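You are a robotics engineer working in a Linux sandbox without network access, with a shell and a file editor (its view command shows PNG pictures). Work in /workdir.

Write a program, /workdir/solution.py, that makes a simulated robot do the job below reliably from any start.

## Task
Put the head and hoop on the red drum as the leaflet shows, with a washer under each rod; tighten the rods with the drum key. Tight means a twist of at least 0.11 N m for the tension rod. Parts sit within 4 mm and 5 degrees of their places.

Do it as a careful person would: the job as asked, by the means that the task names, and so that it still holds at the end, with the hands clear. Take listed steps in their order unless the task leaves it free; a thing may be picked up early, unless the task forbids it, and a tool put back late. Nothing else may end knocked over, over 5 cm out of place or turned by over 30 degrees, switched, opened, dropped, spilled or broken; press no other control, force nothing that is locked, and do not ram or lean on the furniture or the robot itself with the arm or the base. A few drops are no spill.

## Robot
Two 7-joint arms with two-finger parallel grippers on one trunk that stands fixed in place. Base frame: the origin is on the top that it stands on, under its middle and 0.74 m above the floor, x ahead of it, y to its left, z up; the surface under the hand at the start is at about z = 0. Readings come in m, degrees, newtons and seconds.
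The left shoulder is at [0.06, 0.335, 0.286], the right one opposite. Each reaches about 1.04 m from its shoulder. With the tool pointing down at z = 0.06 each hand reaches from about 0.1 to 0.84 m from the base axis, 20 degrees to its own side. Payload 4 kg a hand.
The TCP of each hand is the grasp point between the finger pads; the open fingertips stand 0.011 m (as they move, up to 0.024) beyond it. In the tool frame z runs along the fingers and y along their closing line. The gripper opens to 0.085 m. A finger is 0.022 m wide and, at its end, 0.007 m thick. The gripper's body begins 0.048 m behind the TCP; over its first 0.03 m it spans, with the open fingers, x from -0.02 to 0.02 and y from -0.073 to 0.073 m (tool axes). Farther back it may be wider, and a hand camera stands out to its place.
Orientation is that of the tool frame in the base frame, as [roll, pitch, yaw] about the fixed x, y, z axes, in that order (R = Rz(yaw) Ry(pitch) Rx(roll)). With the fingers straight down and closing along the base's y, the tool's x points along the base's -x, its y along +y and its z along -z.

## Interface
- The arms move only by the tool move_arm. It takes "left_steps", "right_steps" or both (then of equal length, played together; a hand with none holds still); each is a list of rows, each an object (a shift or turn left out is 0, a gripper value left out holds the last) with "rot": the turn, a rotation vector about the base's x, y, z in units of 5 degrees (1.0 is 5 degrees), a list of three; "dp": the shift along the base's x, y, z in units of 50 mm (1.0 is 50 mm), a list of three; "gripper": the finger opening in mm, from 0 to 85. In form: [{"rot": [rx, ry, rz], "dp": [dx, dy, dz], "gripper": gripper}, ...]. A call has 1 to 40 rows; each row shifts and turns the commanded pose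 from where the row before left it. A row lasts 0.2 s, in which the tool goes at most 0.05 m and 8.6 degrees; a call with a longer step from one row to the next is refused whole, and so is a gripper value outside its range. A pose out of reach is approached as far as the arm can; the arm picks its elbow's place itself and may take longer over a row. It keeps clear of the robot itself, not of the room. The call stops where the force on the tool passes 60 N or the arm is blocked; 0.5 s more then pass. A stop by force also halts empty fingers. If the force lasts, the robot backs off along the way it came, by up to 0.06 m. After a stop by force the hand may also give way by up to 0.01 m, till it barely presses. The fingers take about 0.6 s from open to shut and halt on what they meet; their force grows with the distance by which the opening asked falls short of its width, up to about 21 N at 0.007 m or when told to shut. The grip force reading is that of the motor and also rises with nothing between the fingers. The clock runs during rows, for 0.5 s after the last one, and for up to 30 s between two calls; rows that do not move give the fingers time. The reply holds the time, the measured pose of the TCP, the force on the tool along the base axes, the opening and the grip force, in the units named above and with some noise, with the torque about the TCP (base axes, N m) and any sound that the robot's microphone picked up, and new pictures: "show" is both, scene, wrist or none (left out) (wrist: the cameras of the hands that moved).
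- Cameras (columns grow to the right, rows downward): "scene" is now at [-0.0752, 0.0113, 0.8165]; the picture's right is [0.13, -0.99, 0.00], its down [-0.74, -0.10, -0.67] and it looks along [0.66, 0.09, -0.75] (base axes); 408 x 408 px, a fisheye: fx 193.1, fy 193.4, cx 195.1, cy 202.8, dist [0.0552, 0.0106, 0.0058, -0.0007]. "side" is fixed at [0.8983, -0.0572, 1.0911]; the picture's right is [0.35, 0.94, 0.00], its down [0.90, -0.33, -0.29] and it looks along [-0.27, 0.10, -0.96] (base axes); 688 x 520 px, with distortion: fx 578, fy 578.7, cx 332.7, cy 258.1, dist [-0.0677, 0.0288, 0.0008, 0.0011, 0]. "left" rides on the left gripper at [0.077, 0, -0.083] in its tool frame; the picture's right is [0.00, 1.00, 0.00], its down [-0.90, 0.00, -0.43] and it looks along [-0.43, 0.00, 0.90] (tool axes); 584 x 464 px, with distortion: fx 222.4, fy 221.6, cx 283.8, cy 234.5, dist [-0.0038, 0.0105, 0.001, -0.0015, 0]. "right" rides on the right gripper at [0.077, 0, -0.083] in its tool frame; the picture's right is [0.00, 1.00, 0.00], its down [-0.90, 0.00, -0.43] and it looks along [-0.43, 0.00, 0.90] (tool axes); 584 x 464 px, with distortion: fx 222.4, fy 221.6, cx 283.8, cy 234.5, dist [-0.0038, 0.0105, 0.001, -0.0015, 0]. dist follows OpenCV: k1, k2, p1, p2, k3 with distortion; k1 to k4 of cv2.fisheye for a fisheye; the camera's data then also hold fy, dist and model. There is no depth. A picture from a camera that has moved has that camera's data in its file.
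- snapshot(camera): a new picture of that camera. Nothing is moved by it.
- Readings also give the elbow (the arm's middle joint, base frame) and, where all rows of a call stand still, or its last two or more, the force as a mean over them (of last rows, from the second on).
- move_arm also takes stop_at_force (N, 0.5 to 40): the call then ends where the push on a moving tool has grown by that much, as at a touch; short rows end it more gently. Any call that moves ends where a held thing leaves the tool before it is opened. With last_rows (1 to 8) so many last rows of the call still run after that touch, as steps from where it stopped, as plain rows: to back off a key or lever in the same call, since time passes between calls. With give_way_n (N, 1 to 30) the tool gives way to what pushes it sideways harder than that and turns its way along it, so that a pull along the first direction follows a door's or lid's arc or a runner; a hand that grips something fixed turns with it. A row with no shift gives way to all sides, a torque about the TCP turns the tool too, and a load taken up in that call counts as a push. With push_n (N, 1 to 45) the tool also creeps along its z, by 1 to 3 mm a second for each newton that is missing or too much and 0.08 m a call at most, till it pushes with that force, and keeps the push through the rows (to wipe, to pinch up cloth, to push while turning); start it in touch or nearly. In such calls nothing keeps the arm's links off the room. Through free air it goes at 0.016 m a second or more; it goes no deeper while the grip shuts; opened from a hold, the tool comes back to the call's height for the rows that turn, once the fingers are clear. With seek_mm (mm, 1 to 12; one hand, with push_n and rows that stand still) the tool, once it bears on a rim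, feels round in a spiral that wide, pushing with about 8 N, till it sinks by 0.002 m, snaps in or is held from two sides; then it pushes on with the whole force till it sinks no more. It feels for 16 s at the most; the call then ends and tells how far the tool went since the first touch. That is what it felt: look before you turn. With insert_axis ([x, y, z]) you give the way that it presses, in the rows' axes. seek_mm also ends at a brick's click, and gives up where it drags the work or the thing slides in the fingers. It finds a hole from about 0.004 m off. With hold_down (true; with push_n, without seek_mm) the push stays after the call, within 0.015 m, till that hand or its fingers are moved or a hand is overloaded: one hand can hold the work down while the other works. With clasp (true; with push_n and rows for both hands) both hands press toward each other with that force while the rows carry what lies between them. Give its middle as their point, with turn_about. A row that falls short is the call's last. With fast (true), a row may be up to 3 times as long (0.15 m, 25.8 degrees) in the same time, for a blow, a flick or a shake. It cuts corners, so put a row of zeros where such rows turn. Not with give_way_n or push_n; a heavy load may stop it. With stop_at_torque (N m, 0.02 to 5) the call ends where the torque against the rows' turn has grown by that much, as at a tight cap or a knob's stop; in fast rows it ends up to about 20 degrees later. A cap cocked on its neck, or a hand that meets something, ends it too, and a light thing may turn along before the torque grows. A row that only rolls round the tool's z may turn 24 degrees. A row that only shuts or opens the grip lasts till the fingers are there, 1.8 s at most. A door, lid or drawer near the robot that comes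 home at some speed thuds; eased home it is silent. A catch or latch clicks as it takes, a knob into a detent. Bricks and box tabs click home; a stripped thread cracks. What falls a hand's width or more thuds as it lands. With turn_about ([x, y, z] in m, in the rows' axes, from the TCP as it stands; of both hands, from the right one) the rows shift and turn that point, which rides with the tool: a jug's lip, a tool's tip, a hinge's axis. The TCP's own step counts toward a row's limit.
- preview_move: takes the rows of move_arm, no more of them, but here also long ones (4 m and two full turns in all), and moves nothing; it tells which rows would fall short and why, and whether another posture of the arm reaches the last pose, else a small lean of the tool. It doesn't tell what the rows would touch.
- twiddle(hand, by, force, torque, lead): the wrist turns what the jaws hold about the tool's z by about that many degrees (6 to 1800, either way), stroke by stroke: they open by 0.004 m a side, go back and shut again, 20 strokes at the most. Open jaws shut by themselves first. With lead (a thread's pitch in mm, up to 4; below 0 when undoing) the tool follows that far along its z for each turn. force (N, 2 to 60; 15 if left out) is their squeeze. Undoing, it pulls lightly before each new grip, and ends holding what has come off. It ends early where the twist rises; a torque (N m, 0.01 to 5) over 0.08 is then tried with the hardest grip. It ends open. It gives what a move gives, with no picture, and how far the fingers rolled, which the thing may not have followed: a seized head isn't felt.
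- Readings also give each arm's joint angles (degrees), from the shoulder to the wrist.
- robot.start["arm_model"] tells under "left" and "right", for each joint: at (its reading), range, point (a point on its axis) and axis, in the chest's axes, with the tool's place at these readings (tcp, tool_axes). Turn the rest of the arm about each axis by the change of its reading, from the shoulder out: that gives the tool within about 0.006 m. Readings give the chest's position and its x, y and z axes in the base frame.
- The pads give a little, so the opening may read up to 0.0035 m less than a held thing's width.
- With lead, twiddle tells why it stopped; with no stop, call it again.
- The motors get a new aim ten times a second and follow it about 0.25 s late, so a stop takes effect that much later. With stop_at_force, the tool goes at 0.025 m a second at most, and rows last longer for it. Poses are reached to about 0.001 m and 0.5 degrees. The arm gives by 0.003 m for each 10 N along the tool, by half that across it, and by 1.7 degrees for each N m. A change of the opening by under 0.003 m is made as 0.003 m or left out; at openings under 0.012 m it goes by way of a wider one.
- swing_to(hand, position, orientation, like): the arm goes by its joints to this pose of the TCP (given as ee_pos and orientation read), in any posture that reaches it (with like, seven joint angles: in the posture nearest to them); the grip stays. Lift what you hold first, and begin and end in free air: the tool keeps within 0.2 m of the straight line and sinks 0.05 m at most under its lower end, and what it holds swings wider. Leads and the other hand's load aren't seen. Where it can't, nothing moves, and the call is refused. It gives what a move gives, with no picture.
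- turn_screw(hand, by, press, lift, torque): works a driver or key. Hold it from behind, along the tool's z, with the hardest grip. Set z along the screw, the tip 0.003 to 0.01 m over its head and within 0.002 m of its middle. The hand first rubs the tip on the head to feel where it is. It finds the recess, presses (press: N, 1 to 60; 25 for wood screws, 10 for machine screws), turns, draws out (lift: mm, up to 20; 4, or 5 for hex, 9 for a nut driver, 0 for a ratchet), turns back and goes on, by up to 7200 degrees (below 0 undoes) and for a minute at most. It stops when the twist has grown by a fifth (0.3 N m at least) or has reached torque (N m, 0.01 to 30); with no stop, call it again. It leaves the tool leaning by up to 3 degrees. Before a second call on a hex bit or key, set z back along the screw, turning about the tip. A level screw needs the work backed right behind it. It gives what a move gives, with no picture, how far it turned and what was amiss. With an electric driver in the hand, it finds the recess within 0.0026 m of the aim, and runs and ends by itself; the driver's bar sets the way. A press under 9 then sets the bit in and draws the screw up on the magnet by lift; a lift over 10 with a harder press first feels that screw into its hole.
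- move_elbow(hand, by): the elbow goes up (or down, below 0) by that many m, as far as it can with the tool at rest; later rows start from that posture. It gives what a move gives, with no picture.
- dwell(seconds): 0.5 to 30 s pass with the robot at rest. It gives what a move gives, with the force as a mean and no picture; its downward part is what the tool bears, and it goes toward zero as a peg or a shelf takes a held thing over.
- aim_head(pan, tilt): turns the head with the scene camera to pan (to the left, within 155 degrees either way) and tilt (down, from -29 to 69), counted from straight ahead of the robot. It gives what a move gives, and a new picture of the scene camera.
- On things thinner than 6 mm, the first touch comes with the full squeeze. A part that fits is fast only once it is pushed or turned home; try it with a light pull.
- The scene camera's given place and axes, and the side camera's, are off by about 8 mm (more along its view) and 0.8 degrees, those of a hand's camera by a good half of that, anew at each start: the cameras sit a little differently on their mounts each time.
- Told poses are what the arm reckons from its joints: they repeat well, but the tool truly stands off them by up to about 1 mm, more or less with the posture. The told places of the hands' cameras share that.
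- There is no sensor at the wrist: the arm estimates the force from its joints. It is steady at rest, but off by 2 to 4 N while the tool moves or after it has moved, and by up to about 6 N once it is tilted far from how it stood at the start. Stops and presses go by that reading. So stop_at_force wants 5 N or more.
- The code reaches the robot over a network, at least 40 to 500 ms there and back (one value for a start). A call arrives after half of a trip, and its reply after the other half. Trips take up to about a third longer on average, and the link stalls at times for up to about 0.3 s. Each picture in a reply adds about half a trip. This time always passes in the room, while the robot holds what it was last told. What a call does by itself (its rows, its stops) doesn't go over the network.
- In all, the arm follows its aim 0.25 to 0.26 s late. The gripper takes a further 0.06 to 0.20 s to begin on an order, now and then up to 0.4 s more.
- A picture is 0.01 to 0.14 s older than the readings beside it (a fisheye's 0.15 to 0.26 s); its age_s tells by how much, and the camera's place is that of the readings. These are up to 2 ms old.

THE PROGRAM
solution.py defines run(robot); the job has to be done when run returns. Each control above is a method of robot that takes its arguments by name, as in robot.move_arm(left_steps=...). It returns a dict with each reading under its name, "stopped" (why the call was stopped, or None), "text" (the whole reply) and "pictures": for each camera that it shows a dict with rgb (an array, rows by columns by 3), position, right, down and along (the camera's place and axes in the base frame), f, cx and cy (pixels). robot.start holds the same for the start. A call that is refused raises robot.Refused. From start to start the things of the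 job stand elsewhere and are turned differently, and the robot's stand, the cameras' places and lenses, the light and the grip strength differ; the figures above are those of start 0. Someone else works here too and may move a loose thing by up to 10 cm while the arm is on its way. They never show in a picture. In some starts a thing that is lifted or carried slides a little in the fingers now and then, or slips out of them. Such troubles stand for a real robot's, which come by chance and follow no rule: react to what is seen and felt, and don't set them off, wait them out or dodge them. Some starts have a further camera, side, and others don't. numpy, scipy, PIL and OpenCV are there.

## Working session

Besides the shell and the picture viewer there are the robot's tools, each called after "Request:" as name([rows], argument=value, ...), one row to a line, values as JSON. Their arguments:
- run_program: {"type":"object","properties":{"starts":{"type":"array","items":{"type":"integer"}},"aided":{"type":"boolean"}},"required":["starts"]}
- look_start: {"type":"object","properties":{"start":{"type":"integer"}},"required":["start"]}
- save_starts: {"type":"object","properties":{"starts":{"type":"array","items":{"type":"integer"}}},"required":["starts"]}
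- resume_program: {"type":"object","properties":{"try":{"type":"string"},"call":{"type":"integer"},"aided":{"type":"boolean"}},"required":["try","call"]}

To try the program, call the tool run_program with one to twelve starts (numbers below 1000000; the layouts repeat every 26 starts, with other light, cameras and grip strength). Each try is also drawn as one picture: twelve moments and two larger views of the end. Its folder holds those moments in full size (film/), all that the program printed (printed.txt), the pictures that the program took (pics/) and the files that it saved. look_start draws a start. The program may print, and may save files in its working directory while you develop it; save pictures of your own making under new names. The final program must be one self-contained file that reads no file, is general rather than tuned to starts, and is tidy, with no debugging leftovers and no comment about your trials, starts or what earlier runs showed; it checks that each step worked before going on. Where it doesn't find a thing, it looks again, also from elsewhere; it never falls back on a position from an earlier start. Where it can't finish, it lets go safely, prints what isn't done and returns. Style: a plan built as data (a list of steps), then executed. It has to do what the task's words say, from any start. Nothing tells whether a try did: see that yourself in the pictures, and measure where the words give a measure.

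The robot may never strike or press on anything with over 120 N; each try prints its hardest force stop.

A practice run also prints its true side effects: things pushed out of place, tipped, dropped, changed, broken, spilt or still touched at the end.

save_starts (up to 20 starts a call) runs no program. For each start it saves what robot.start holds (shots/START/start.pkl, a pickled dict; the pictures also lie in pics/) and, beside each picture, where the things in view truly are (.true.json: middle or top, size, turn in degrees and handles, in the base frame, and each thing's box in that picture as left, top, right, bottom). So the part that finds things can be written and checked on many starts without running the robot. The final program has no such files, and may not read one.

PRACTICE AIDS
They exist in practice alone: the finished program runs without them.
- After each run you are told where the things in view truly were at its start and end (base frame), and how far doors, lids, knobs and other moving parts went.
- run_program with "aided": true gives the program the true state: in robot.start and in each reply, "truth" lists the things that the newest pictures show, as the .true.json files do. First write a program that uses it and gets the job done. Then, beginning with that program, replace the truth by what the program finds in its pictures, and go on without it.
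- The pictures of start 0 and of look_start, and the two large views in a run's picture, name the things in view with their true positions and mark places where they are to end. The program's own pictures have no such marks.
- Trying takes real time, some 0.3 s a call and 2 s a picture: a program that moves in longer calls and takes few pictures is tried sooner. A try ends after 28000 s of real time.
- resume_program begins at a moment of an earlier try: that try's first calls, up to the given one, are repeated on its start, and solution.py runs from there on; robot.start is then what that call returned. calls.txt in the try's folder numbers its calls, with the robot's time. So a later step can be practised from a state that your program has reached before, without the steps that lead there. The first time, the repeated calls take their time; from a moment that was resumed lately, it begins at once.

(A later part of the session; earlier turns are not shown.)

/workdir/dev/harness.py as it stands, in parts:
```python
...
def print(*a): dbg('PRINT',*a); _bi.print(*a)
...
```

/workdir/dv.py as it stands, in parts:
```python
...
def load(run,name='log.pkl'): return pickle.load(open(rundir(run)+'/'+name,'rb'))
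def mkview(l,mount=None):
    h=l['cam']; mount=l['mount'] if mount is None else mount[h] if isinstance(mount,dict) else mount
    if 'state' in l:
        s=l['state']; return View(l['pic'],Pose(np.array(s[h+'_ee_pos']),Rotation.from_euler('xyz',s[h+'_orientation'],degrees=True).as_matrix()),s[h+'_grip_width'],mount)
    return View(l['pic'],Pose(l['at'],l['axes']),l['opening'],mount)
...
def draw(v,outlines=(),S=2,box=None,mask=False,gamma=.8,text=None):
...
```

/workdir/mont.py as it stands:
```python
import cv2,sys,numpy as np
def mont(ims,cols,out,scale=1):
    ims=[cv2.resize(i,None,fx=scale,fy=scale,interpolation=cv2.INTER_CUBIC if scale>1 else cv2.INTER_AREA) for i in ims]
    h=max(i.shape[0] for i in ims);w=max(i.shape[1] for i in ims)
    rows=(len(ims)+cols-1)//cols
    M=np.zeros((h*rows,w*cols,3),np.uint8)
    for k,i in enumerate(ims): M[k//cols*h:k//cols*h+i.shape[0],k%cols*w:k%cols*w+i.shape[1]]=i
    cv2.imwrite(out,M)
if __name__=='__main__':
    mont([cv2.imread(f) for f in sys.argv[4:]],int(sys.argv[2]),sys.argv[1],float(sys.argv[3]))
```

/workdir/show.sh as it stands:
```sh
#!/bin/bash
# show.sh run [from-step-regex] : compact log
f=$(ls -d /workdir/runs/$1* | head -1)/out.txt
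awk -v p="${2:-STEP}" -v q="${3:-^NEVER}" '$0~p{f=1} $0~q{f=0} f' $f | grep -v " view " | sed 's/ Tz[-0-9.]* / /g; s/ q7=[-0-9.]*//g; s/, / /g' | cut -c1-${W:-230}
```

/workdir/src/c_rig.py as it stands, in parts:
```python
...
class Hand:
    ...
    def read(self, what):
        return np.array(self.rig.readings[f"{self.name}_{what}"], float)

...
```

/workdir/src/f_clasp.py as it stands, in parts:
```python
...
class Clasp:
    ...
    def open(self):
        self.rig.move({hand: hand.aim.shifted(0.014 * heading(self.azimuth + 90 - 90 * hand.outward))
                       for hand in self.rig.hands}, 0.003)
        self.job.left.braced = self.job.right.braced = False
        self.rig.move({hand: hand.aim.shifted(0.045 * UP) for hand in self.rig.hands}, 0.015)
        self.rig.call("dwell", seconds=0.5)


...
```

```bash
cd /workdir; for s in 5 1 7 3; do echo == $s; W=260 ./show.sh 032_start$s "STEP 7" "FAIL|STEP 8" | head -32; done
```

```text
== 5
STEP 7 put the hoop on the head real 131 robot 162.9
   = choose_clasp (100 6.472)
  #87 t=168.0 17 l [465.7 417.8 67.9] [179.8 -15.1 -79.8] F[-1.9 0.7 1.6] w39.5 
  #88 t=173.5 24 r [510.5 164.9 65.7] [179.9 -15.0 99.9] F[-1.8 -1.7 -1.3] w39.5 
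   = fit_hoop (Spot([486.4 289.8 1.0],41.39,[0.27 0.0]) 0.6707)
  #91 t=176.2 6 l [466.5 418.0 41.6] [179.8 -15.1 -79.8] F[-1.0 1.2 -0.9] w39.5 r [511.5 164.7 38.8] [179.9 -15.0 99.9] F[-0.9 0.1 0.5] w39.5 
  #92 t=177.7 4 l [467.5 411.6 41.4] [179.8 -14.8 -79.8] F[-3.3 5.1 -1.3] w39.5 r [511.5 171.4 38.3] [179.9 -14.7 99.9] F[0.1 -5.3 1.3] w39.9 
  #93 t=178.8 dwell l [468.0 411.6 41.5] [179.8 -14.7 -79.9] F[-3.2 6.0 -1.0] w39.9 r [511.5 171.4 38.3] [179.9 -14.7 99.9] F[0.0 -5.4 1.2] w39.9 
  #94 t=179.7 1 l [468.4 411.5 41.4] [179.8 -14.7 -79.9] F[-3.4 7.0 -0.9] w39.9 r [511.5 171.2 38.3] [179.9 -14.6 99.9] F[0.4 -5.8 0.6] w39.5 
  #95 t=180.9 dwell l [468.4 411.5 41.4] [179.8 -14.7 -79.9] F[-3.4 7.0 -1.0] w39.9 r [511.5 171.2 38.3] [179.9 -14.6 99.9] F[0.3 -5.9 0.7] w39.5 
  #96 t=181.8 1 l [468.3 411.5 41.4] [179.9 -14.6 -79.8] F[-3.2 8.7 -1.1] w39.5 r [511.5 171.3 38.3] [179.9 -14.6 99.9] F[0.3 -7.8 2.1] w39.9 
  #97 t=183.0 dwell l [468.3 411.5 41.4] [179.9 -14.6 -79.9] F[-3.0 8.6 -1.2] w39.5 r [511.5 171.3 38.3] [179.9 -14.6 99.9] F[0.1 -7.8 2.2] w39.9 
  #98 t=183.9 1 l [468.3 411.4 41.4] [179.9 -14.6 -79.9] F[-3.2 8.6 -1.2] w39.5 r [511.8 171.4 38.3] [180.0 -14.4 100.0] F[0.6 -8.6 1.2] w39.9 
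  #99 t=185.1 dwell l [468.3 411.4 41.4] [179.9 -14.6 -79.9] F[-3.2 8.5 -1.2] w39.5 r [511.8 171.4 38.3] [180.0 -14.4 100.0] F[0.2 -8.5 1.2] w39.9 
  #100 t=186.0 1 l [468.4 411.0 41.4] [179.8 -14.5 -79.9] F[-3.6 9.9 -1.2] w39.9 r [511.9 171.0 38.4] [179.9 -14.4 99.9] F[0.8 -8.9 1.6] w39.9 
  #101 t=187.3 dwell l [468.4 411.0 41.4] [179.9 -14.5 -79.9] F[-3.6 9.9 -1.3] w39.9 r [511.8 171.0 38.4] [179.9 -14.4 99.9] F[1.0 -9.1 1.3] w39.9 
  #102 t=188.2 1 l [468.4 411.0 41.4] [179.9 -14.5 -79.9] F[-3.7 9.8 -1.2] w39.9 r [511.8 171.0 38.4] [179.9 -14.4 99.9] F[0.8 -9.1 1.4] w39.9 
  #103 t=189.4 dwell l [468.4 411.0 41.4] [179.9 -14.5 -79.9] F[-3.6 10.0 -1.2] w39.9 r [511.8 171.0 38.4] [179.9 -14.4 99.9] F[0.8 -9.0 1.4] w39.9 
  #104 t=190.3 1 l [468.4 411.0 41.4] [179.8 -14.5 -79.9] F[-3.8 10.5 -1.1] w39.9 r [511.9 171.0 38.4] [179.9 -14.3 99.9] F[1.0 -10.3 1.6] w39.9 
  #105 t=191.5 dwell l [468.4 411.0 41.4] [179.9 -14.4 -79.9] F[-3.7 10.4 -1.1] w39.9 r [511.9 171.1 38.4] [179.9 -14.3 100.0] F[0.9 -10.1 1.9] w39.9 
  #106 t=192.4 1 l [468.4 411.0 41.4] [179.9 -14.4 -79.9] F[-3.8 10.4 -1.2] w39.9 r [511.9 171.1 38.4] [179.9 -14.3 99.9] F[0.9 -10.3 1.8] w39.9 
  #107 t=193.6 dwell l [468.4 411.0 41.4] [179.9 -14.4 -79.9] F[-3.7 10.5 -1.2] w39.9 r [511.9 171.1 38.4] [179.9 -14.3 100.0] F[0.8 -10.4 1.7] w39.9 
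  #108 t=197.9 18 l [469.2 404.7 159.7] [179.8 -15.1 -79.8] F[0.1 3.2 0.1] w39.5 r [508.9 177.8 157.5] [179.9 -15.0 99.9] F[-1.9 0.5 -2.9] w39.5 
  #109 t=199.2 dwell l [469.2 404.7 159.6] [179.8 -15.1 -79.8] F[0.0 3.0 0.0] w39.5 r [508.9 177.8 157.3] [179.9 -15.0 99.9] F[-2.0 0.5 -2.8] w39.5 
== 1
STEP 7 put the hoop on the head real 131 robot 151.1
   = choose_clasp (90 10.53)
  #87 t=156.3 19 l [569.0 446.9 66.3] [-179.8 -15.3 -89.7] F[-0.3 0.4 -0.3] w40.5 
  #88 t=161.9 25 r [569.5 191.8 65.6] [180.0 -14.8 90.0] F[-1.6 -0.5 0.8] w39.6 
   = fit_hoop (Spot([568.7 319.2 0.9],48.68,[0.67 0.01]) 0.6149)
  #91 t=164.1 6 l [567.8 446.5 39.0] [-179.8 -15.3 -89.7] F[-1.7 0.9 0.2] w40.5 r [568.8 190.9 38.6] [180.0 -14.8 90.0] F[-1.6 0.4 0.5] w39.6 
  #92 t=165.5 4 l [568.4 441.1 39.2] [-179.8 -14.8 -90.2] F[-0.9 5.3 -0.1] w40.8 r [570.4 196.8 38.8] [180.0 -14.8 90.0] F[-1.1 -5.5 1.5] w39.9 
  #93 t=166.6 dwell l [568.4 441.1 39.2] [-179.8 -14.8 -90.2] F[-0.6 5.6 -0.1] w40.8 r [570.4 196.8 38.8] [180.0 -14.8 90.0] F[-1.0 -5.6 1.9] w39.9 
  #94 t=167.3 1 l [568.4 441.1 39.3] [-179.8 -14.7 -90.2] F[-0.4 7.2 -0.4] w40.8 r [570.6 196.9 38.8] [180.0 -14.7 90.0] F[-1.6 -7.2 2.5] w39.9 
  #95 t=168.4 dwell l [568.4 441.0 39.3] [-179.8 -14.7 -90.2] F[-0.4 7.0 -0.4] w40.8 r [570.6 196.9 38.8] [180.0 -14.7 90.0] F[-1.6 -7.1 2.6] w39.9 
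  #96 t=169.2 1 l [568.5 441.2 39.3] [-179.8 -14.6 -90.2] F[-0.1 7.3 -0.2] w40.8 r [571.1 197.2 38.9] [-179.9 -14.6 90.1] F[-1.7 -8.5 2.7] w39.9 
  #97 t=170.3 dwell l [568.5 441.2 39.3] [-179.8 -14.6 -90.2] F[-0.1 7.1 -0.1] w40.8 r [571.1 197.2 38.9] [-179.9 -14.6 90.1] F[-1.6 -8.5 2.7] w39.9 
  #98 t=171.0 1 l [568.4 441.1 39.3] [-179.8 -14.6 -90.2] F[0.1 8.3 -0.3] w40.8 r [571.0 197.2 39.0] [-179.9 -14.6 90.0] F[-1.4 -8.9 2.8] w39.9 
  #99 t=172.1 dwell l [568.4 441.1 39.4] [-179.8 -14.6 -90.2] F[-0.1 8.2 -0.4] w40.8 r [571.0 197.2 39.0] [-179.9 -14.6 90.0] F[-1.4 -8.9 2.8] w39.9 
  #100 t=172.9 1 l [568.4 441.2 39.4] [-179.7 -14.5 -90.2] F[0.2 9.6 -0.6] w40.5 r [571.3 197.4 38.9] [-179.9 -14.5 90.1] F[-1.8 -10.4 3.1] w40.5 
  #101 t=174.0 dwell l [568.4 441.1 39.4] [-179.7 -14.5 -90.2] F[0.0 9.5 -0.6] w40.5 r [571.3 197.4 38.9] [-179.9 -14.5 90.1] F[-1.7 -10.4 3.2] w40.5 
  #102 t=174.7 1 l [568.4 441.1 39.4] [-179.7 -14.5 -90.2] F[0.1 9.1 -0.5] w40.5 r [571.3 197.4 38.9] [-179.9 -14.5 90.1] F[-1.7 -10.4 3.1] w40.5 
  #103 t=175.8 dwell l [568.4 441.1 39.4] [-179.7 -14.5 -90.2] F[-0.2 9.1 -0.8] w40.5 r [571.3 197.4 38.9] [-179.9 -14.5 90.1] F[-1.7 -10.4 3.2] w40.5 
  #104 t=176.6 1 l [568.4 441.1 39.4] [-179.7 -14.5 -90.2] F[-0.1 9.1 -0.8] w40.5 r [571.3 197.4 38.9] [-179.9 -14.5 90.1] F[-1.8 -10.3 3.2] w40.5 
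  #105 t=177.7 dwell l [568.4 441.1 39.4] [-179.7 -14.5 -90.2] F[0.1 9.1 -0.6] w40.5 r [571.3 197.4 38.9] [-179.9 -14.5 90.1] F[-1.7 -10.4 3.2] w40.5 
  #106 t=178.5 1 l [568.1 441.3 39.4] [-179.7 -14.4 -90.2] F[0.2 10.4 -0.6] w40.8 r [572.7 197.8 38.8] [180.0 -14.4 90.1] F[-1.4 -11.4 2.6] w39.9 
  #107 t=179.5 dwell l [568.1 441.3 39.4] [-179.7 -14.3 -90.2] F[0.3 10.2 -1.1] w40.8 r [572.7 197.8 38.8] [180.0 -14.4 90.1] F[-1.4 -11.5 2.7] w39.9 
  #108 t=183.7 18 l [567.8 441.0 158.4] [-179.8 -14.3 -90.1] F[-0.6 10.9 -0.9] w40.8 r [572.0 197.7 156.1] [-180.0 -14.1 90.1] F[-1.1 -10.4 -2.3] w39.9 
  #109 t=184.8 dwell l [567.8 441.0 158.3] [-179.8 -14.3 -90.0] F[-0.6 10.9 -1.1] w40.8 r [572.0 197.7 156.2] [-180.0 -14.2 90.1] F[-1.2 -10.4 -2.3] w39.9 
  #110 t=191.4 30 l [481.8 123.5 159.2] [179.8 -14.1 -79.4] F[-3.7 11.3 -1.1] w40.8 r [529.2 -115.1 160.2] [-179.7 -14.1 100.1] F[1.7 -8.6 -0.5] w39.9 
  #111 t=192.4 dwell l [481.8 123.6 159.2] [179.8 -14.1 -79.4] F[-4.0 11.5 -1.2] w40.8 r [529.2 -115.1 160.3] [-179.7 -14.1 100.1] F[1.7 -8.5 -0.5] w39.9 
   = find_ring [506.5 5.0 101.3]
   = fit_hoop (Spot([505.0 8.2 118.2],0.00,[2.94 -1.41]) 0.2215)
   = find_ring [505.8 4.5 101.0]
   = fit_hoop (Spot([504.1 8.5 118.8],0.00,[-1.04 -3.18]) 0.2756)
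   = hoop_over_ring None
== 7
STEP 7 put the hoop on the head real 139 robot 165.1
   = choose_clasp (35 93.27)
  #87 t=171.6 24 l [616.3 301.8 68.5] [180.0 -15.0 -145.0] F[-0.4 1.3 0.4] w40.4 
  #88 t=177.1 24 r [403.5 152.5 66.9] [-179.8 -14.7 34.7] F[-0.3 1.0 2.3] w40.0 
   = fit_hoop (Spot([508.5 228.8 1.5],42.88,[-0.55 1.24]) 0.6557)
  #91 t=179.9 6 l [615.9 302.4 41.5] [180.0 -15.0 -145.0] F[0.5 0.5 0.9] w40.4 r [403.5 153.6 39.9] [-179.8 -14.7 34.7] F[-0.2 0.9 1.5] w40.0 
  #92 t=181.4 4 l [609.7 297.9 41.4] [-179.9 -14.9 -144.9] F[2.6 2.2 -0.1] w40.0 r [409.8 158.2 39.5] [-179.7 -14.6 34.8] F[-3.8 0.0 2.3] w40.0 
  #93 t=182.5 dwell l [609.6 297.9 41.4] [-179.9 -14.8 -145.0] F[2.9 2.5 -0.2] w40.0 r [410.0 158.0 39.5] [-179.8 -14.6 34.8] F[-3.9 0.0 1.9] w40.0 
  #94 t=183.4 1 l [609.3 298.0 41.7] [-179.9 -14.6 -145.0] F[4.3 4.6 -1.9] w40.4 r [410.0 157.9 39.4] [-179.8 -14.5 34.9] F[-5.1 -1.5 3.4] w40.0 
  #95 t=184.6 dwell l [609.3 298.1 41.7] [-179.9 -14.6 -145.0] F[4.1 4.5 -2.1] w40.4 r [410.0 157.9 39.4] [-179.8 -14.5 34.9] F[-5.1 -1.6 3.5] w40.0 
  #96 t=185.5 1 l [609.2 298.0 41.8] [-179.9 -14.5 -144.9] F[5.2 5.2 -2.1] w40.4 r [410.1 158.0 39.5] [179.9 -14.5 35.3] F[-6.4 -1.8 4.6] w40.0 
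  #97 t=186.7 dwell l [609.2 298.0 41.9] [-179.9 -14.5 -145.0] F[5.2 5.1 -2.0] w40.4 r [410.1 158.0 39.5] [179.9 -14.5 35.3] F[-6.4 -1.9 4.8] w40.0 
  #98 t=187.6 1 l [608.7 298.6 42.5] [-179.9 -14.4 -144.9] F[6.4 5.0 -0.7] w40.4 r [409.9 158.4 39.4] [179.9 -14.4 35.3] F[-6.7 -3.4 4.3] w40.0 
  #99 t=188.8 dwell l [608.7 298.6 42.6] [-179.9 -14.4 -144.9] F[6.3 4.9 -0.8] w40.4 r [409.9 158.5 39.3] [179.9 -14.4 35.3] F[-6.9 -3.3 4.4] w40.4 
  #100 t=189.7 1 l [608.7 298.6 42.6] [-179.9 -14.4 -144.9] F[6.5 4.9 -0.9] w40.4 r [410.0 158.5 39.4] [179.9 -14.2 35.4] F[-7.3 -3.7 3.7] w40.0 
  #101 t=190.9 dwell l [608.7 298.6 42.7] [-179.9 -14.3 -144.9] F[7.3 5.7 -1.3] w40.4 r [410.0 158.5 39.4] [179.9 -14.2 35.4] F[-7.3 -3.8 3.7] w40.0 
  #102 t=191.8 1 l [608.7 298.6 42.8] [-179.9 -14.3 -144.9] F[7.2 5.5 -1.0] w40.4 r [410.0 158.5 39.4] [179.9 -14.2 35.4] F[-7.4 -3.7 3.7] w40.0 
  #103 t=193.0 dwell l [608.7 298.6 42.9] [-179.9 -14.3 -144.9] F[7.3 5.4 -0.8] w40.4 r [410.0 158.5 39.4] [179.9 -14.2 35.4] F[-7.4 -3.7 3.8] w40.0 
  #104 t=193.9 1 l [608.6 298.6 42.8] [-179.9 -14.1 -144.8] F[8.8 5.9 -1.0] w40.4 r [410.0 158.7 39.3] [179.9 -14.2 35.5] F[-9.4 -4.7 5.1] w40.4 
  #105 t=195.1 dwell l [608.6 298.6 42.9] [-179.9 -14.1 -144.8] F[8.7 5.7 -0.8] w40.4 r [410.1 158.5 39.4] [179.9 -14.2 35.5] F[-9.3 -4.8 4.1] w40.4 
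  #106 t=196.0 1 l [608.6 298.6 42.9] [-179.9 -14.1 -144.8] F[8.9 5.7 -1.0] w40.4 r [410.1 158.5 39.4] [179.9 -14.2 35.5] F[-9.4 -4.8 4.2] w40.4 
  #107 t=197.2 dwell l [608.6 298.6 42.9] [-179.9 -14.1 -144.8] F[8.7 5.8 -0.9] w40.4 r [410.1 158.5 39.4] [179.9 -14.2 35.5] F[-9.3 -4.8 4.2] w40.4 
  #108 t=198.1 1 l [608.6 298.7 42.8] [-179.9 -14.1 -144.8] F[8.8 5.9 -1.1] w40.4 r [410.3 158.6 39.1] [179.9 -14.1 35.5] F[-10.1 -6.3 4.5] w40.4 
  #109 t=199.3 dwell l [608.6 298.7 42.8] [-179.9 -14.1 -144.8] F[9.0 5.9 -1.0] w40.4 r [410.3 158.6 39.0] [179.9 -14.1 35.5] F[-10.2 -6.3 4.5] w40.4 
  #110 t=203.6 18 l [608.2 298.9 160.3] [-180.0 -14.1 -144.8] F[9.4 7.6 -1.6] w40.4 r [410.1 159.0 154.3] [179.8 -13.8 35.5] F[-10.0 -5.6 -0.5] w40.0 
  #111 t=204.8 dwell l [608.2 298.9 160.3] [-180.0 -14.1 -144.8] F[9.4 7.7 -1.6] w40.4 r [410.1 159.0 154.3] [179.8 -13.8 35.5] F[-10.0 -5.6 -0.6] w40.0 
  #112 t=213.5 40 l [431.7 58.6 156.8] [179.8 -14.2 -51.9] F[-5.4 9.2 -1.1] w40.4 r [579.2 -133.3 158.2] [-179.9 -14.1 127.6] F[6.7 -5.6 0.0] w40.0 
  #113 t=214.3 1 l [431.5 58.9 156.6] [179.8 -14.1 -51.9] F[-5.7 10.0 -1.1] w40.4 r [579.0 -133.0 157.8] [-179.9 -14.1 127.6] F[5.9 -5.9 0.2] w40.0 
  #114 t=215.6 dwell l [431.5 59.0 156.5] [179.8 -14.1 -51.9] F[-5.7 10.1 -1.2] w40.4 r [578.9 -133.0 157.8] [-179.9 -14.1 127.6] F[6.0 -5.9 0.2] w40.0 
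   = find_ring [503.8 -33.2 101.8]
   = fit_hoop (Spot([503.5 -35.5 117.4],0.00,[2.88 -0.19]) 0.2425)
   = find_ring [503.3 -32.8 101.7]
== 3
STEP 7 put the hoop on the head real 134 robot 158.6
   = choose_clasp (50 40.91)
  #91 t=164.7 23 l [586.0 399.5 66.6] [-179.8 -14.9 -130.1] F[1.3 1.2 1.0] w40.3 
  #92 t=170.4 25 r [423.2 200.2 66.1] [180.0 -15.1 49.8] F[-0.3 1.0 1.4] w40.3 
   = fit_hoop (Spot([506.8 298.6 0.9],65.43,[1.69 -0.38]) 0.6145)
  #95 t=172.8 6 l [586.3 398.8 39.4] [-179.9 -14.9 -130.1] F[1.2 0.8 0.7] w40.3 r [423.3 199.6 39.5] [180.0 -15.1 49.9] F[0.7 1.8 0.7] w40.3 
  #96 t=174.2 4 l [582.5 393.6 39.4] [-179.8 -14.6 -129.8] F[4.9 3.2 -0.3] w40.7 r [427.6 205.5 39.2] [-180.0 -14.8 50.0] F[-3.1 -2.3 1.0] w40.3 
  #97 t=175.3 dwell l [582.5 393.6 39.4] [-179.8 -14.6 -129.8] F[4.8 3.2 -0.4] w40.7 r [427.6 205.5 39.2] [-179.9 -14.8 50.0] F[-3.2 -2.2 0.9] w40.3 
  #98 t=176.1 1 l [582.4 394.1 39.4] [-179.8 -14.4 -129.7] F[6.2 4.2 -1.2] w40.7 r [427.6 206.2 38.6] [-179.9 -14.7 50.0] F[-4.1 -3.0 1.3] w40.7 
  #99 t=177.2 dwell l [582.3 394.1 39.4] [-179.8 -14.4 -129.7] F[6.2 4.2 -1.3] w40.7 r [427.7 206.2 38.6] [-179.9 -14.7 50.0] F[-4.1 -3.2 1.7] w40.7 
  #100 t=178.0 1 l [582.5 393.6 39.6] [-179.8 -14.3 -129.6] F[6.9 5.3 -1.1] w40.7 r [427.6 206.2 38.5] [-179.9 -14.7 50.0] F[-4.4 -3.4 1.9] w40.7 
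  #101 t=179.1 dwell l [582.7 393.6 39.7] [-179.8 -14.3 -129.6] F[6.8 5.3 -1.2] w40.7 r [427.5 206.2 38.5] [-179.9 -14.7 50.0] F[-4.4 -3.3 1.9] w40.7 
  #102 t=180.0 1 l [582.5 393.7 40.1] [-179.7 -14.2 -129.5] F[7.5 6.1 -1.2] w40.7 r [427.5 206.2 38.6] [-179.9 -14.6 50.0] F[-5.5 -4.8 2.1] w40.7 
  #103 t=181.1 dwell l [582.4 393.7 40.2] [-179.7 -14.2 -129.5] F[7.5 6.1 -1.1] w40.7 r [427.5 206.2 38.6] [-179.9 -14.6 50.0] F[-5.5 -4.8 2.1] w40.7 
  #104 t=181.9 1 l [582.5 393.9 40.2] [-179.8 -14.2 -129.5] F[7.5 6.4 -1.2] w40.7 r [427.5 206.6 38.5] [180.0 -14.5 50.0] F[-6.1 -5.8 2.3] w40.7 
  #105 t=183.0 dwell l [582.5 393.9 40.2] [-179.8 -14.2 -129.5] F[7.4 6.3 -1.2] w40.7 r [427.5 206.6 38.5] [180.0 -14.5 50.0] F[-6.0 -5.8 2.3] w40.7 
  #106 t=183.8 1 l [582.1 394.1 41.2] [-179.7 -14.0 -129.3] F[8.2 7.6 -1.4] w40.7 r [427.2 207.0 38.5] [180.0 -14.4 50.0] F[-7.1 -6.5 3.2] w41.0 
  #107 t=184.9 dwell l [582.0 394.2 41.2] [-179.7 -14.0 -129.3] F[8.1 7.7 -1.5] w40.7 r [427.2 207.0 38.5] [-179.9 -14.4 50.0] F[-7.1 -6.5 3.2] w41.0 
  #108 t=185.7 1 l [582.0 394.2 41.2] [-179.7 -14.0 -129.3] F[8.1 7.7 -1.4] w40.7 r [427.2 207.0 38.5] [-179.9 -14.4 50.0] F[-7.1 -6.5 3.3] w41.0 
  #109 t=186.8 dwell l [582.0 394.2 41.2] [-179.7 -14.0 -129.3] F[8.1 7.7 -1.4] w40.7 r [427.2 207.0 38.5] [-179.9 -14.4 50.0] F[-7.0 -6.4 3.2] w41.0 
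  #110 t=187.7 1 l [582.0 394.2 41.2] [-179.7 -14.0 -129.3] F[8.0 7.7 -1.4] w40.7 r [427.2 207.0 38.5] [-179.9 -14.4 50.0] F[-7.0 -6.4 3.2] w41.0 
  #111 t=188.8 dwell l [582.0 394.2 41.2] [-179.7 -14.0 -129.3] F[8.0 7.7 -1.3] w40.7 r [427.2 207.0 38.5] [-179.9 -14.4 50.0] F[-7.0 -6.5 3.2] w41.0 
  #112 t=189.6 1 l [582.1 394.1 41.1] [-179.7 -14.0 -129.3] F[8.7 8.4 -1.3] w40.7 r [427.2 207.0 38.5] [-179.9 -14.4 50.0] F[-7.1 -6.5 3.3] w41.0 
  #113 t=190.7 dwell l [582.0 394.1 41.2] [-179.7 -13.9 -129.3] F[8.6 8.4 -1.7] w40.7 r [427.3 207.0 38.5] [-179.9 -14.3 50.0] F[-8.7 -7.8 4.2] w41.0 
  #114 t=195.1 18 l [581.8 394.6 158.3] [-179.8 -14.0 -129.2] F[8.9 8.8 -0.5] w41.0 r [427.4 207.5 153.9] [-180.0 -14.0 50.1] F[-7.7 -9.0 -0.7] w41.0 
  #115 t=196.2 dwell l [581.8 394.6 158.3] [-179.8 -14.0 -129.2] F[8.9 8.8 -0.5] w41.0 r [427.4 207.5 153.8] [-180.0 -14.0 50.1] F[-7.7 -9.0 -0.7] w41.0 
  #116 t=202.6 29 l [504.3 115.0 158.7] [179.8 -14.4 -88.6] F[1.9 10.2 -0.2] w40.7 r [508.1 -126.9 157.9] [-179.9 -14.3 90.9] F[-1.1 -9.4 -0.3] w40.7 
  #117 t=203.8 dwell l [504.2 115.0 158.7] [179.8 -14.4 -88.6] F[1.8 10.2 -0.2] w40.7 r [508.1 -126.9 157.9] [-179.9 -14.3 90.9] F[-1.1 -9.4 -0.3] w40.7 
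   = find_ring [505.0 -7.1 101.3]
   = fit_hoop (Spot([507.7 -6.4 120.0],0.00,[0.52 -0.25]) 0.7348)
   = find_ring [504.3 -7.6 101.3]
   = fit_hoop (Spot([506.9 -7.3 119.8],0.00,[1.19 -0.78]) 0.7113)
```

```bash
cd /workdir; cat > /tmp/a.py <<'E'
exec(open('dv.py').read())
ims=[]
for r in ('032_start1','032_start7','032_start5'):
    L=load(r)
    idx=[i for i,l in enumerate(L) if l['tag'] in('fit_hoop_on','wreck')]
    print(r,[(i,L[i]['tag'],L[i]['cam']) for i in idx])
    for i in idx[2:4]:
        ims.append(draw(mkview(L[i]),S=1,text=f'{r} {i}'))
        print([ (t['name'],t['centre'],t['yaw'],t['tilt']) for t in L[i]['truth'] if 'hoop' in t['name']])
cv2.imwrite('v/a.png',np.vstack([np.hstack(ims[k:k+2]) for k in (0,2,4)]))
E
python3 /tmp/a.py; cat runs/032_start5/printed.txt | tail -5; tail -20 runs/032_start5/calls.txt | cut -c1-200
```

```text
032_start1 [(28, 'fit_hoop_on', 'left'), (29, 'fit_hoop_on', 'right'), (30, 'fit_hoop_on', 'left'), (31, 'fit_hoop_on', 'right'), (32, 'wreck', 'left'), (33, 'wreck', 'right'), (34, 'wreck', 'right'), (35, 'wreck', 'right')]
[('drum hoop', [0.504, 0.004, 0.133], 105.0, 8)]
[('drum hoop', [0.504, 0.004, 0.133], 105.0, 8)]
032_start7 [(28, 'fit_hoop_on', 'left'), (29, 'fit_hoop_on', 'right'), (30, 'fit_hoop_on', 'left'), (31, 'fit_hoop_on', 'right'), (32, 'wreck', 'left'), (33, 'wreck', 'right'), (34, 'wreck', 'right'), (35, 'wreck', 'right')]
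[('drum hoop', [0.504, -0.038, 0.129], 91.0, 6)]
[('drum hoop', [0.504, -0.038, 0.129], 91.0, 6)]
032_start5 [(28, 'fit_hoop_on', 'left'), (29, 'fit_hoop_on', 'right'), (30, 'wreck', 'left'), (31, 'wreck', 'right'), (32, 'wreck', 'right'), (33, 'wreck', 'right')]
[('drum hoop', [0.464, 0.288, 0.015], 177.0, 0)]
[('drum hoop', [0.464, 0.288, 0.015], 177.0, 0)]
100 186.0 s move_arm
101 187.3 s dwell
102 188.2 s move_arm
103 189.4 s dwell
104 190.3 s move_arm
105 191.5 s dwell
106 192.4 s move_arm
107 193.6 s dwell
108 197.9 s move_arm
109 199.2 s dwell
110 199.4 s snapshot
111 199.7 s snapshot
112 201.7 s move_arm
113 201.9 s snapshot
114 203.7 s move_arm
115 207.0 s move_arm
116 211.4 s move_arm
117 211.5 s snapshot
118 214.0 s move_arm
119 214.2 s snapshot
```

View /workdir/v/a.png

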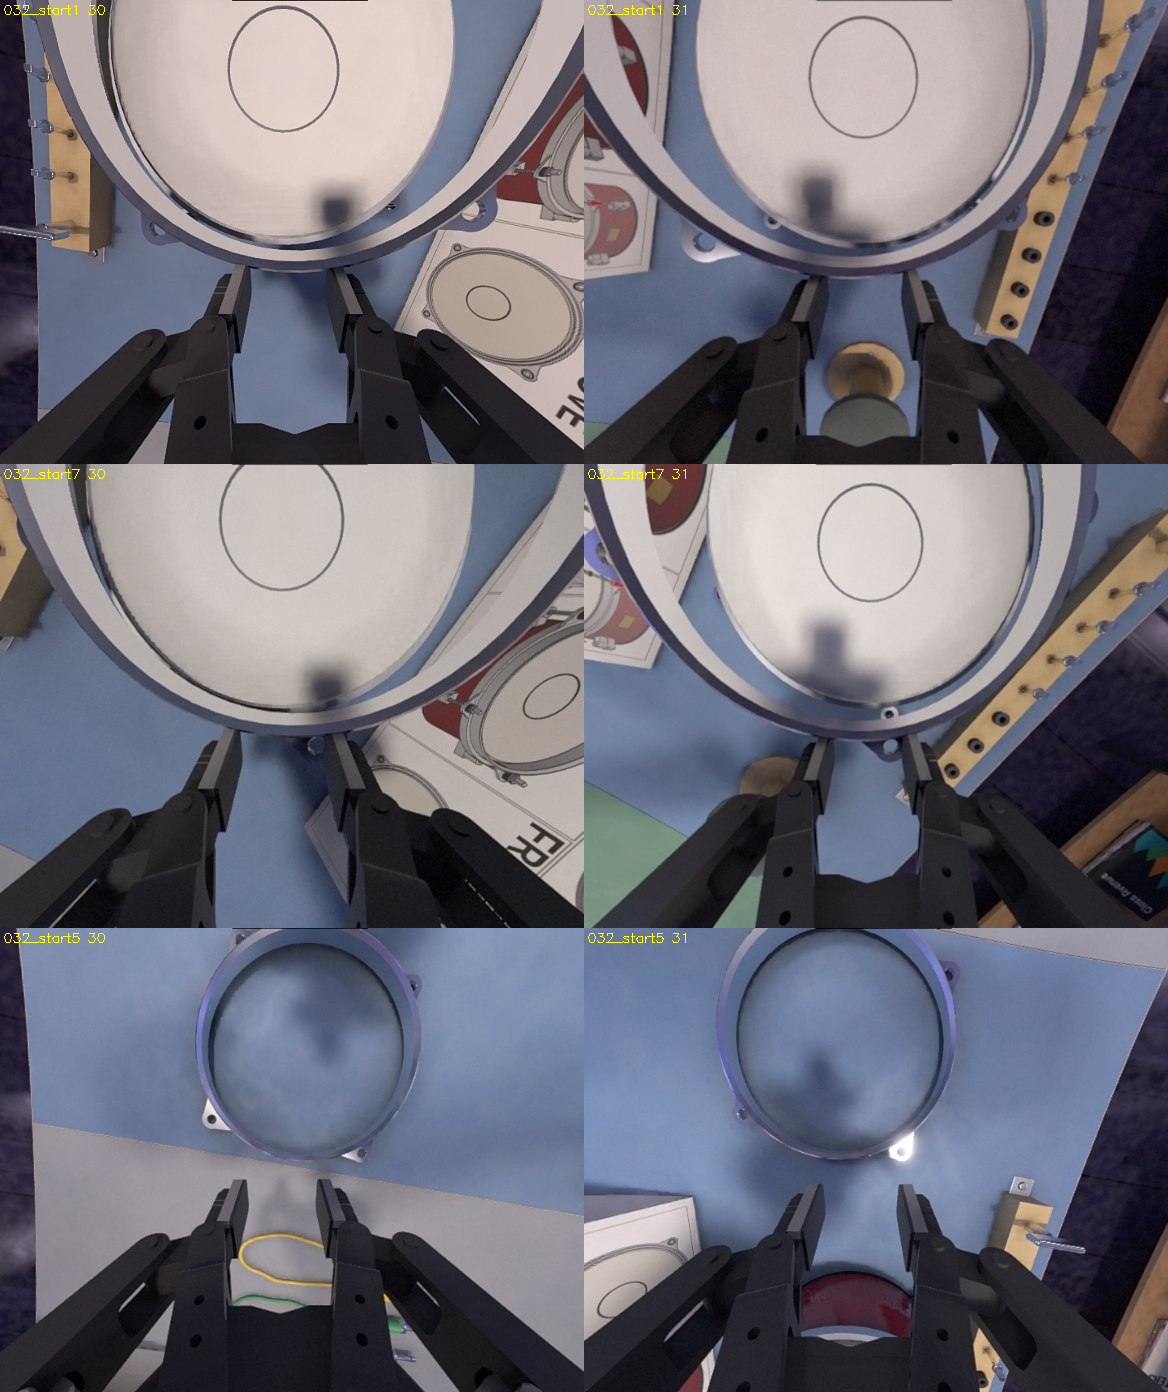

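```bash
cd /workdir; for f in runs/0{1,2,3}*/out.txt; do n=$(grep -c "hoop_over_ring" $f); if [ $n -gt 0 ]; then echo "== $f"; grep -E "choose_clasp|hoop_over_ring|TRUE shell" $f | cut -c1-200 | head -7; fi; done 2>/dev/null | head -90; grep -h HELD runs/032_start*/out.txt | awk '{print}' | cut -c1-60 | tr '\n' ';'
```

```text
== runs/021_start2/out.txt
   TRUE shell [0.515, -0.062, 0.05] y-4.0 t0; head [0.56, -0.295, 0.069] y90.0 t0; hoop [0.538, 0.319, 0.015] y178.0 t0;
   TRUE shell [0.515, -0.062, 0.05] y-4.0 t0; head [0.56, -0.295, 0.069] y90.0 t0; hoop [0.538, 0.319, 0.015] y178.0 t0;
   TRUE shell [0.515, -0.062, 0.05] y-4.0 t0; head [0.56, -0.295, 0.069] y90.0 t0; hoop [0.538, 0.319, 0.015] y178.0 t0;
   TRUE shell [0.515, -0.062, 0.05] y-4.0 t0; head [0.56, -0.295, 0.069] y90.0 t0; hoop [0.538, 0.319, 0.015] y178.0 t0;
   = choose_clasp (155, -15)
   TRUE shell [0.515, -0.062, 0.05] y-4.0 t0; head [0.558, -0.294, 0.128] y90.0 t1; hoop [0.538, 0.319, 0.015] y178.0 t0;
   TRUE shell [0.515, -0.062, 0.05] y-4.0 t0; head [0.519, -0.06, 0.13] y74.0 t0; hoop [0.538, 0.319, 0.015] y178.0 t0;
== runs/032_start1/out.txt
   = choose_clasp (75, 0)
   TRUE shell [0.506, 0.005, 0.05] y104.0 t0; head [0.506, 0.004, 0.093] y90.0 t0; hoop [0.568, 0.319, 0.015] y94.0 t0;
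   = choose_clasp (90, 10.53)
   = hoop_over_ring None
   TRUE shell [0.506, 0.005, 0.05] y104.0 t0; head [0.506, 0.004, 0.093] y90.0 t0; hoop [0.504, 0.004, 0.133] y105.0 t8;
== runs/032_start3/out.txt
   = choose_clasp (75, 0)
   TRUE shell [0.504, -0.006, 0.05] y-119.0 t0; head [0.504, -0.007, 0.093] y91.0 t0; hoop [0.506, 0.3, 0.015] y21.0 t0;
   = choose_clasp (50, 40.91)
   = hoop_over_ring Spot([506.9, -5.8, 120.1],0.00,[0.85, -0.51])
   = hoop_over_ring Spot([504.8, -5.3, 106.9],0.00,[-1.66, 0.14])
   = hoop_over_ring Spot([503.7, -7.0, 106.3],0.00,[0.48, -0.29])
   = hoop_over_ring Spot([504.4, -6.1, 106.6],0.00,[-0.05, 0.19])
== runs/032_start4/out.txt
   = choose_clasp (145, 0)
   TRUE shell [0.458, -0.027, 0.05] y-130.0 t0; head [0.457, -0.027, 0.093] y90.0 t0; hoop [0.539, 0.334, 0.015] y-98.0 t0;
   = choose_clasp (85, -31.6)
   = hoop_over_ring Spot([456.0, -25.0, 120.8],0.00,[2.4, -1.39])
   = hoop_over_ring Spot([458.2, -25.8, 106.6],0.00,[-2.65, 1.66])
   = hoop_over_ring Spot([457.7, -27.1, 106.5],0.00,[1.01, -0.47])
   = hoop_over_ring Spot([458.1, -26.1, 106.1],0.00,[-1.01, 0.6])
== runs/032_start6/out.txt
   = choose_clasp (80, 0)
   TRUE shell [0.485, 0.038, 0.05] y-109.0 t0; head [0.484, 0.037, 0.093] y90.0 t0; hoop [0.547, 0.34, 0.015] y-26.0 t0;
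   = choose_clasp (40, 7.377)
   = hoop_over_ring Spot([483.5, 38.0, 125.1],0.00,[1.67, -1.46])
   = hoop_over_ring Spot([486.5, 35.9, 99.1],0.00,[1.91, -0.84])
   = hoop_over_ring Spot([483.3, 42.7, 101.5],0.00,[-0.55, 5.04])
   = hoop_over_ring Spot([484.1, 35.7, 110.1],0.00,[1.26, -0.6])
== runs/032_start7/out.txt
   = choose_clasp (150, 0)
   TRUE shell [0.504, -0.034, 0.05] y-89.0 t0; head [0.504, -0.033, 0.093] y90.0 t0; hoop [0.508, 0.228, 0.015] y-2.0 t0;
   = choose_clasp (35, 93.27)
   = hoop_over_ring None
   TRUE shell [0.504, -0.034, 0.05] y-89.0 t0; head [0.504, -0.033, 0.093] y90.0 t0; hoop [0.504, -0.038, 0.129] y91.0 t6;
   HELD washer [0.7, -0.3, 0.1] tilt 0;   HELD washer [-0.3, 0.6, -0.5] tilt 0;   HELD washer [0.3, 0.2, -0.1] tilt 0;   HELD washer [1.1, -0.8, 0.4] tilt 0;   HELD rod [0.7, -0.5, 0.7] tilt 0;   HELD rod [0.6, -0.9, -0.7] tilt 1;   HELD rod [1.6, 0.3, -0.1] tilt 0;   HELD rod [-0.7, 0.6, 0.1] tilt 0;   HELD key [-0.1, -0.4, 0.3] tilt 1;   HELD key [-0.7, 0.3, 0.4] tilt 0;   HELD washer [0.4, 0.3, 0.2] tilt 0;   HELD washer [0.6, 0.4, -0.5] tilt 0;   HELD washer [0.4, 0.5, -0.1] tilt 0;   HELD washer [-0.2, 0.2, -0.2] tilt 0;   HELD washer [0.7, -0.4, -0.5] tilt 6;   HELD washer [1.0, -0.1, -0.1] tilt 0;   HELD washer [-0.1, -0.3, 0.6] tilt 0;   HELD washer [-0.4, -0.1, 0.2] tilt 0;   HELD rod [0.4, 0.1, -0.1] tilt 0;   HELD rod [1.0, -0.8, 0.7] tilt 0;   HELD rod [2.2, -0.5, -0.1] tilt 0;   HELD rod [1.2, 0.7, 0.0] tilt 0;   HELD key [0.8, -0.0, -0.1] tilt 1;   HELD key [0.4, 0.7, 0.6] tilt 0;
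```

```bash
cd /workdir; for s in 3 4 6; do echo == $s; W=220 ./show.sh 032_start$s "hoop_over_ring" "STEP 8" | grep -v "dwell" | head -32; done
```

```text
== 3
   = hoop_over_ring Spot([506.9 -5.8 120.1],0.00,[0.85 -0.51])
  #120 t=206.3 6 l [501.7 115.5 143.7] [179.7 -15.0 -88.4] F[0.6 8.6 0.1] w41.0 r [506.2 -126.8 146.8] [-179.4 -13.4 90.7] F[0.3 -9.3 -1.0] w40.7 
   = find_ring [505.2 -7.1 101.5]
   = fit_hoop (Spot([505.3 -5.9 107.2],0.00,[-2.1 -0.26]) 0.7853)
   = find_ring [504.2 -7.4 101.2]
   = fit_hoop (Spot([505.5 -6.6 106.3],0.00,[-1.21 0.54]) 0.6808)
   = hoop_over_ring Spot([504.8 -5.3 106.9],0.00,[-1.66 0.14])
  #123 t=208.6 5 l [501.3 113.0 147.0] [179.5 -13.8 -88.3] F[0.7 9.5 -0.3] w41.0 r [505.4 -129.3 142.1] [-179.7 -15.1 90.8] F[-0.4 -10.2 -0.8] w40.7 
   = find_ring [505.1 -7.0 101.4]
   = fit_hoop (Spot([504.5 -7.3 106.4],0.00,[-0.1 -0.32]) 0.7772)
   = find_ring [504.3 -7.4 101.3]
   = fit_hoop (Spot([504.0 -8.6 106.0],0.00,[1.05 -0.25]) 0.7024)
   = hoop_over_ring Spot([503.7 -7.0 106.3],0.00,[0.48 -0.29])
  #126 t=211.0 5 l [501.5 113.9 146.3] [179.4 -13.8 -88.2] F[1.3 9.4 0.0] w41.0 r [506.0 -128.0 143.2] [-179.2 -14.7 90.7] F[-1.8 -10.5 -0.7] w40.7 
   = find_ring [505.1 -7.0 101.2]
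   = fit_hoop (Spot([504.9 -6.6 106.6],0.00,[-0.43 -0.04]) 0.7732)
   = find_ring [504.2 -7.4 101.2]
   = fit_hoop (Spot([504.8 -7.4 106.1],0.00,[0.33 0.42]) 0.6839)
   = hoop_over_ring Spot([504.4 -6.1 106.6],0.00,[-0.05 0.19])
  #129 t=215.3 15 l [501.3 114.4 123.9] [179.4 -13.8 -88.2] F[1.2 9.4 0.2] w41.0 r [506.0 -127.6 121.5] [-179.1 -14.7 90.7] F[-0.8 -8.1 1.0] w40.7 
  #130 t=216.9 5 l [500.7 122.2 124.9] [179.5 -14.6 -88.9] F[0.1 0.6 0.0] w40.3 r [506.1 -135.9 123.7] [-179.3 -15.4 90.7] F[-0.9 -1.3 0.5] w40.3 
  #131 t=218.2 3 l [500.6 122.5 170.2] [179.5 -14.6 -88.9] F[0.1 0.4 -1.0] w40.3 r [505.7 -136.8 168.6] [-179.4 -15.3 90.7] F[-0.6 0.2 0.7] w40.3 
  #133 t=223.4 17 r [448.6 -420.6 277.7] [-179.9 -0.1 -0.1] F[0.2 0.3 -1.0] w40.3 
  #134 t=227.4 17 l [452.6 -2.7 220.3] [-179.8 -25.7 -2.5] F[1.3 -0.9 -0.8] w85.3 
   = find_ring [504.4 -7.7 101.5]
   = fit_hoop (Spot([504.6 -7.8 83.7],16.34,[-0.23 0.33]) 0.7676)
   = find_turn (16.4 0.3365)
   TRUE shell [0.504 -0.006 0.05] y-119.0 t0; head [0.504 -0.007 0.093] y91.0 t0; hoop [0.503 -0.007 0.098] y61.0 t0;
== 4
   = hoop_over_ring Spot([456.0 -25.0 120.8],0.00,[2.4 -1.39])
  #106 t=199.5 6 l [531.6 71.7 142.2] [-179.4 -16.9 -126.3] F[7.8 8.7 -1.8] w40.8 r [385.3 -122.2 150.9] [179.9 -11.3 53.7] F[-6.7 -5.7 -2.1] w39.9 
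   = find_ring [457.4 -26.5 101.0]
   = fit_hoop (Spot([457.9 -25.5 106.4],0.00,[-2.56 2.26]) 0.7483)
   = find_ring [457.0 -26.7 101.5]
   = fit_hoop (Spot([456.8 -25.8 106.4],0.00,[-2.74 1.05]) 0.6953)
   = hoop_over_ring Spot([458.2 -25.8 106.6],0.00,[-2.65 1.66])
  #109 t=202.0 5 l [530.3 68.7 148.9] [-179.8 -13.7 -126.2] F[8.1 6.4 -0.9] w40.8 r [384.0 -125.0 143.8] [-179.7 -14.5 53.8] F[-8.3 -6.0 -2.5] w39.9 
   = find_ring [457.2 -26.6 101.1]
   = fit_hoop (Spot([457.5 -26.4 106.1],0.00,[0.09 0.8]) 0.7405)
   = find_ring [456.8 -27.1 101.4]
   = fit_hoop (Spot([455.8 -27.9 106.4],0.00,[1.93 -1.73]) 0.7089)
   = hoop_over_ring Spot([457.7 -27.1 106.5],0.00,[1.01 -0.47])
  #112 t=204.6 5 l [531.1 70.0 146.4] [-179.9 -14.9 -126.2] F[6.8 8.2 -2.1] w41.1 r [384.8 -124.1 145.7] [-179.8 -13.4 53.7] F[-6.6 -6.1 -2.8] w39.9 
   = find_ring [457.3 -26.5 101.0]
   = fit_hoop (Spot([457.6 -25.4 105.8],0.00,[-1.14 0.79]) 0.726)
   = find_ring [456.8 -26.9 101.3]
   = fit_hoop (Spot([456.6 -26.5 105.7],0.00,[-0.88 0.4]) 0.6939)
   = hoop_over_ring Spot([458.1 -26.1 106.1],0.00,[-1.01 0.6])
  #115 t=208.8 14 l [531.1 70.3 125.6] [-179.8 -14.8 -126.3] F[7.9 5.9 -0.4] w41.1 r [384.8 -123.6 124.7] [-179.8 -13.5 53.7] F[-6.4 -4.5 -3.4] w39.9 
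  #116 t=211.3 5 l [534.5 75.9 126.0] [-179.6 -15.7 -126.5] F[1.4 -0.7 -0.9] w40.5 r [381.1 -131.2 126.9] [179.7 -14.2 53.3] F[0.6 0.3 -0.5] w39.6 
  #117 t=213.3 3 l [535.2 75.5 170.1] [-179.6 -15.7 -126.5] F[0.0 -0.1 -0.7] w40.5 r [381.4 -130.9 172.0] [179.7 -14.1 53.3] F[1.0 -0.2 -0.1] w39.6 
  #119 t=217.7 13 r [451.6 -416.2 281.1] [-180.0 0.1 -0.2] F[0.3 0.2 -1.4] w39.6 
  #120 t=222.8 22 l [410.7 -18.1 224.7] [179.7 -25.4 -7.2] F[1.9 1.7 -0.6] w85.2 
   = find_ring [456.9 -26.3 101.4]
   = fit_hoop (Spot([457.0 -26.7 85.0],5.27,[0.27 -0.2]) 0.8191)
   = find_turn (4.544 0.4408)
   TRUE shell [0.458 -0.027 0.05] y-130.0 t0; head [0.457 -0.027 0.093] y90.0 t0; hoop [0.458 -0.027 0.098] y-130.0 t0;
== 6
   = hoop_over_ring Spot([483.5 38.0 125.1],0.00,[1.67 -1.46])
  #120 t=261.5 7 l [570.2 128.5 138.9] [-179.8 -16.3 -132.1] F[6.8 6.1 -1.2] w40.6 r [407.2 -52.2 144.6] [179.7 -11.9 47.7] F[-6.6 -7.7 -0.7] w40.3 
   = find_ring [484.7 37.4 101.3]
   = fit_hoop (Spot([486.1 36.0 107.2],0.00,[0.61 -1.44]) 0.4517)
   = find_ring [483.9 37.4 101.3]
   = fit_hoop (Spot([486.9 34.5 90.6],0.00,[3.21 -0.23]) 0.5164)
   = hoop_over_ring Spot([486.5 35.9 99.1],0.00,[1.91 -0.84])
  #123 t=265.4 5 l [567.9 131.9 141.5] [-179.1 -18.4 -132.3] F[7.8 5.6 -1.5] w40.6 r [405.0 -48.1 155.4] [179.2 -9.8 47.9] F[-6.1 -8.3 -0.6] w40.3 
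   = find_ring [484.0 38.7 101.2]
   = fit_hoop (Spot([482.1 42.7 104.8],0.00,[-0.81 4.93]) 0.7924)
   = find_ring [483.4 38.4 101.3]
   = fit_hoop (Spot([483.4 43.9 97.8],0.00,[-0.29 5.15]) 0.5606)
   = hoop_over_ring Spot([483.3 42.7 101.5],0.00,[-0.55 5.04])
  #126 t=269.5 6 l [565.8 126.7 153.8] [-175.7 -14.8 -133.3] F[7.6 5.9 -1.9] w40.6 r [402.8 -53.9 152.4] [175.7 -13.5 48.7] F[-7.2 -7.4 -1.9] w40.3 
   = find_ring [484.1 38.6 101.2]
   = fit_hoop (Spot([484.0 37.0 109.5],0.00,[0.07 0.14]) 0.7512)
   = find_ring [483.5 38.4 101.5]
   = fit_hoop (Spot([483.2 35.5 110.4],0.00,[2.45 -1.35]) 0.7577)
   = hoop_over_ring Spot([484.1 35.7 110.1],0.00,[1.26 -0.6])
  #129 t=275.6 16 l [566.2 126.7 132.7] [-175.5 -14.8 -133.3] F[7.5 6.1 3.3] w41.3 r [403.2 -53.4 129.1] [175.8 -13.7 48.7] F[-7.2 -7.4 3.0] w40.3 
  #130 t=277.6 5 l [570.5 130.7 128.8] [-175.7 -15.5 -133.8] F[-0.3 -1.4 -1.1] w40.3 r [397.8 -59.7 130.5] [175.7 -14.5 48.4] F[0.1 -0.5 0.4] w40.3 
  #131 t=279.2 3 l [570.9 131.0 174.7] [-175.6 -15.4 -133.8] F[-0.1 -1.3 -1.4] w40.3 r [397.5 -60.2 174.9] [175.7 -14.5 48.4] F[-0.2 0.0 1.0] w40.3 
  #133 t=284.8 15 r [449.3 -419.9 280.1] [-179.8 -0.2 -0.1] F[0.4 -0.8 -0.7] w40.3 
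  #134 t=290.4 23 l [435.4 37.4 222.1] [179.9 -25.6 0.3] F[-0.8 -0.6 -0.3] w85.1 
   = find_ring [483.3 38.3 101.2]
   = fit_hoop (Spot([484.1 37.8 83.8],26.11,[-0.28 0.95]) 0.808)
   = find_turn (25.75 0.3517)
   TRUE shell [0.485 0.038 0.05] y-109.0 t0; head [0.484 0.038 0.093] y90.0 t0; hoop [0.483 0.037 0.098] y-19.0 t0;
```

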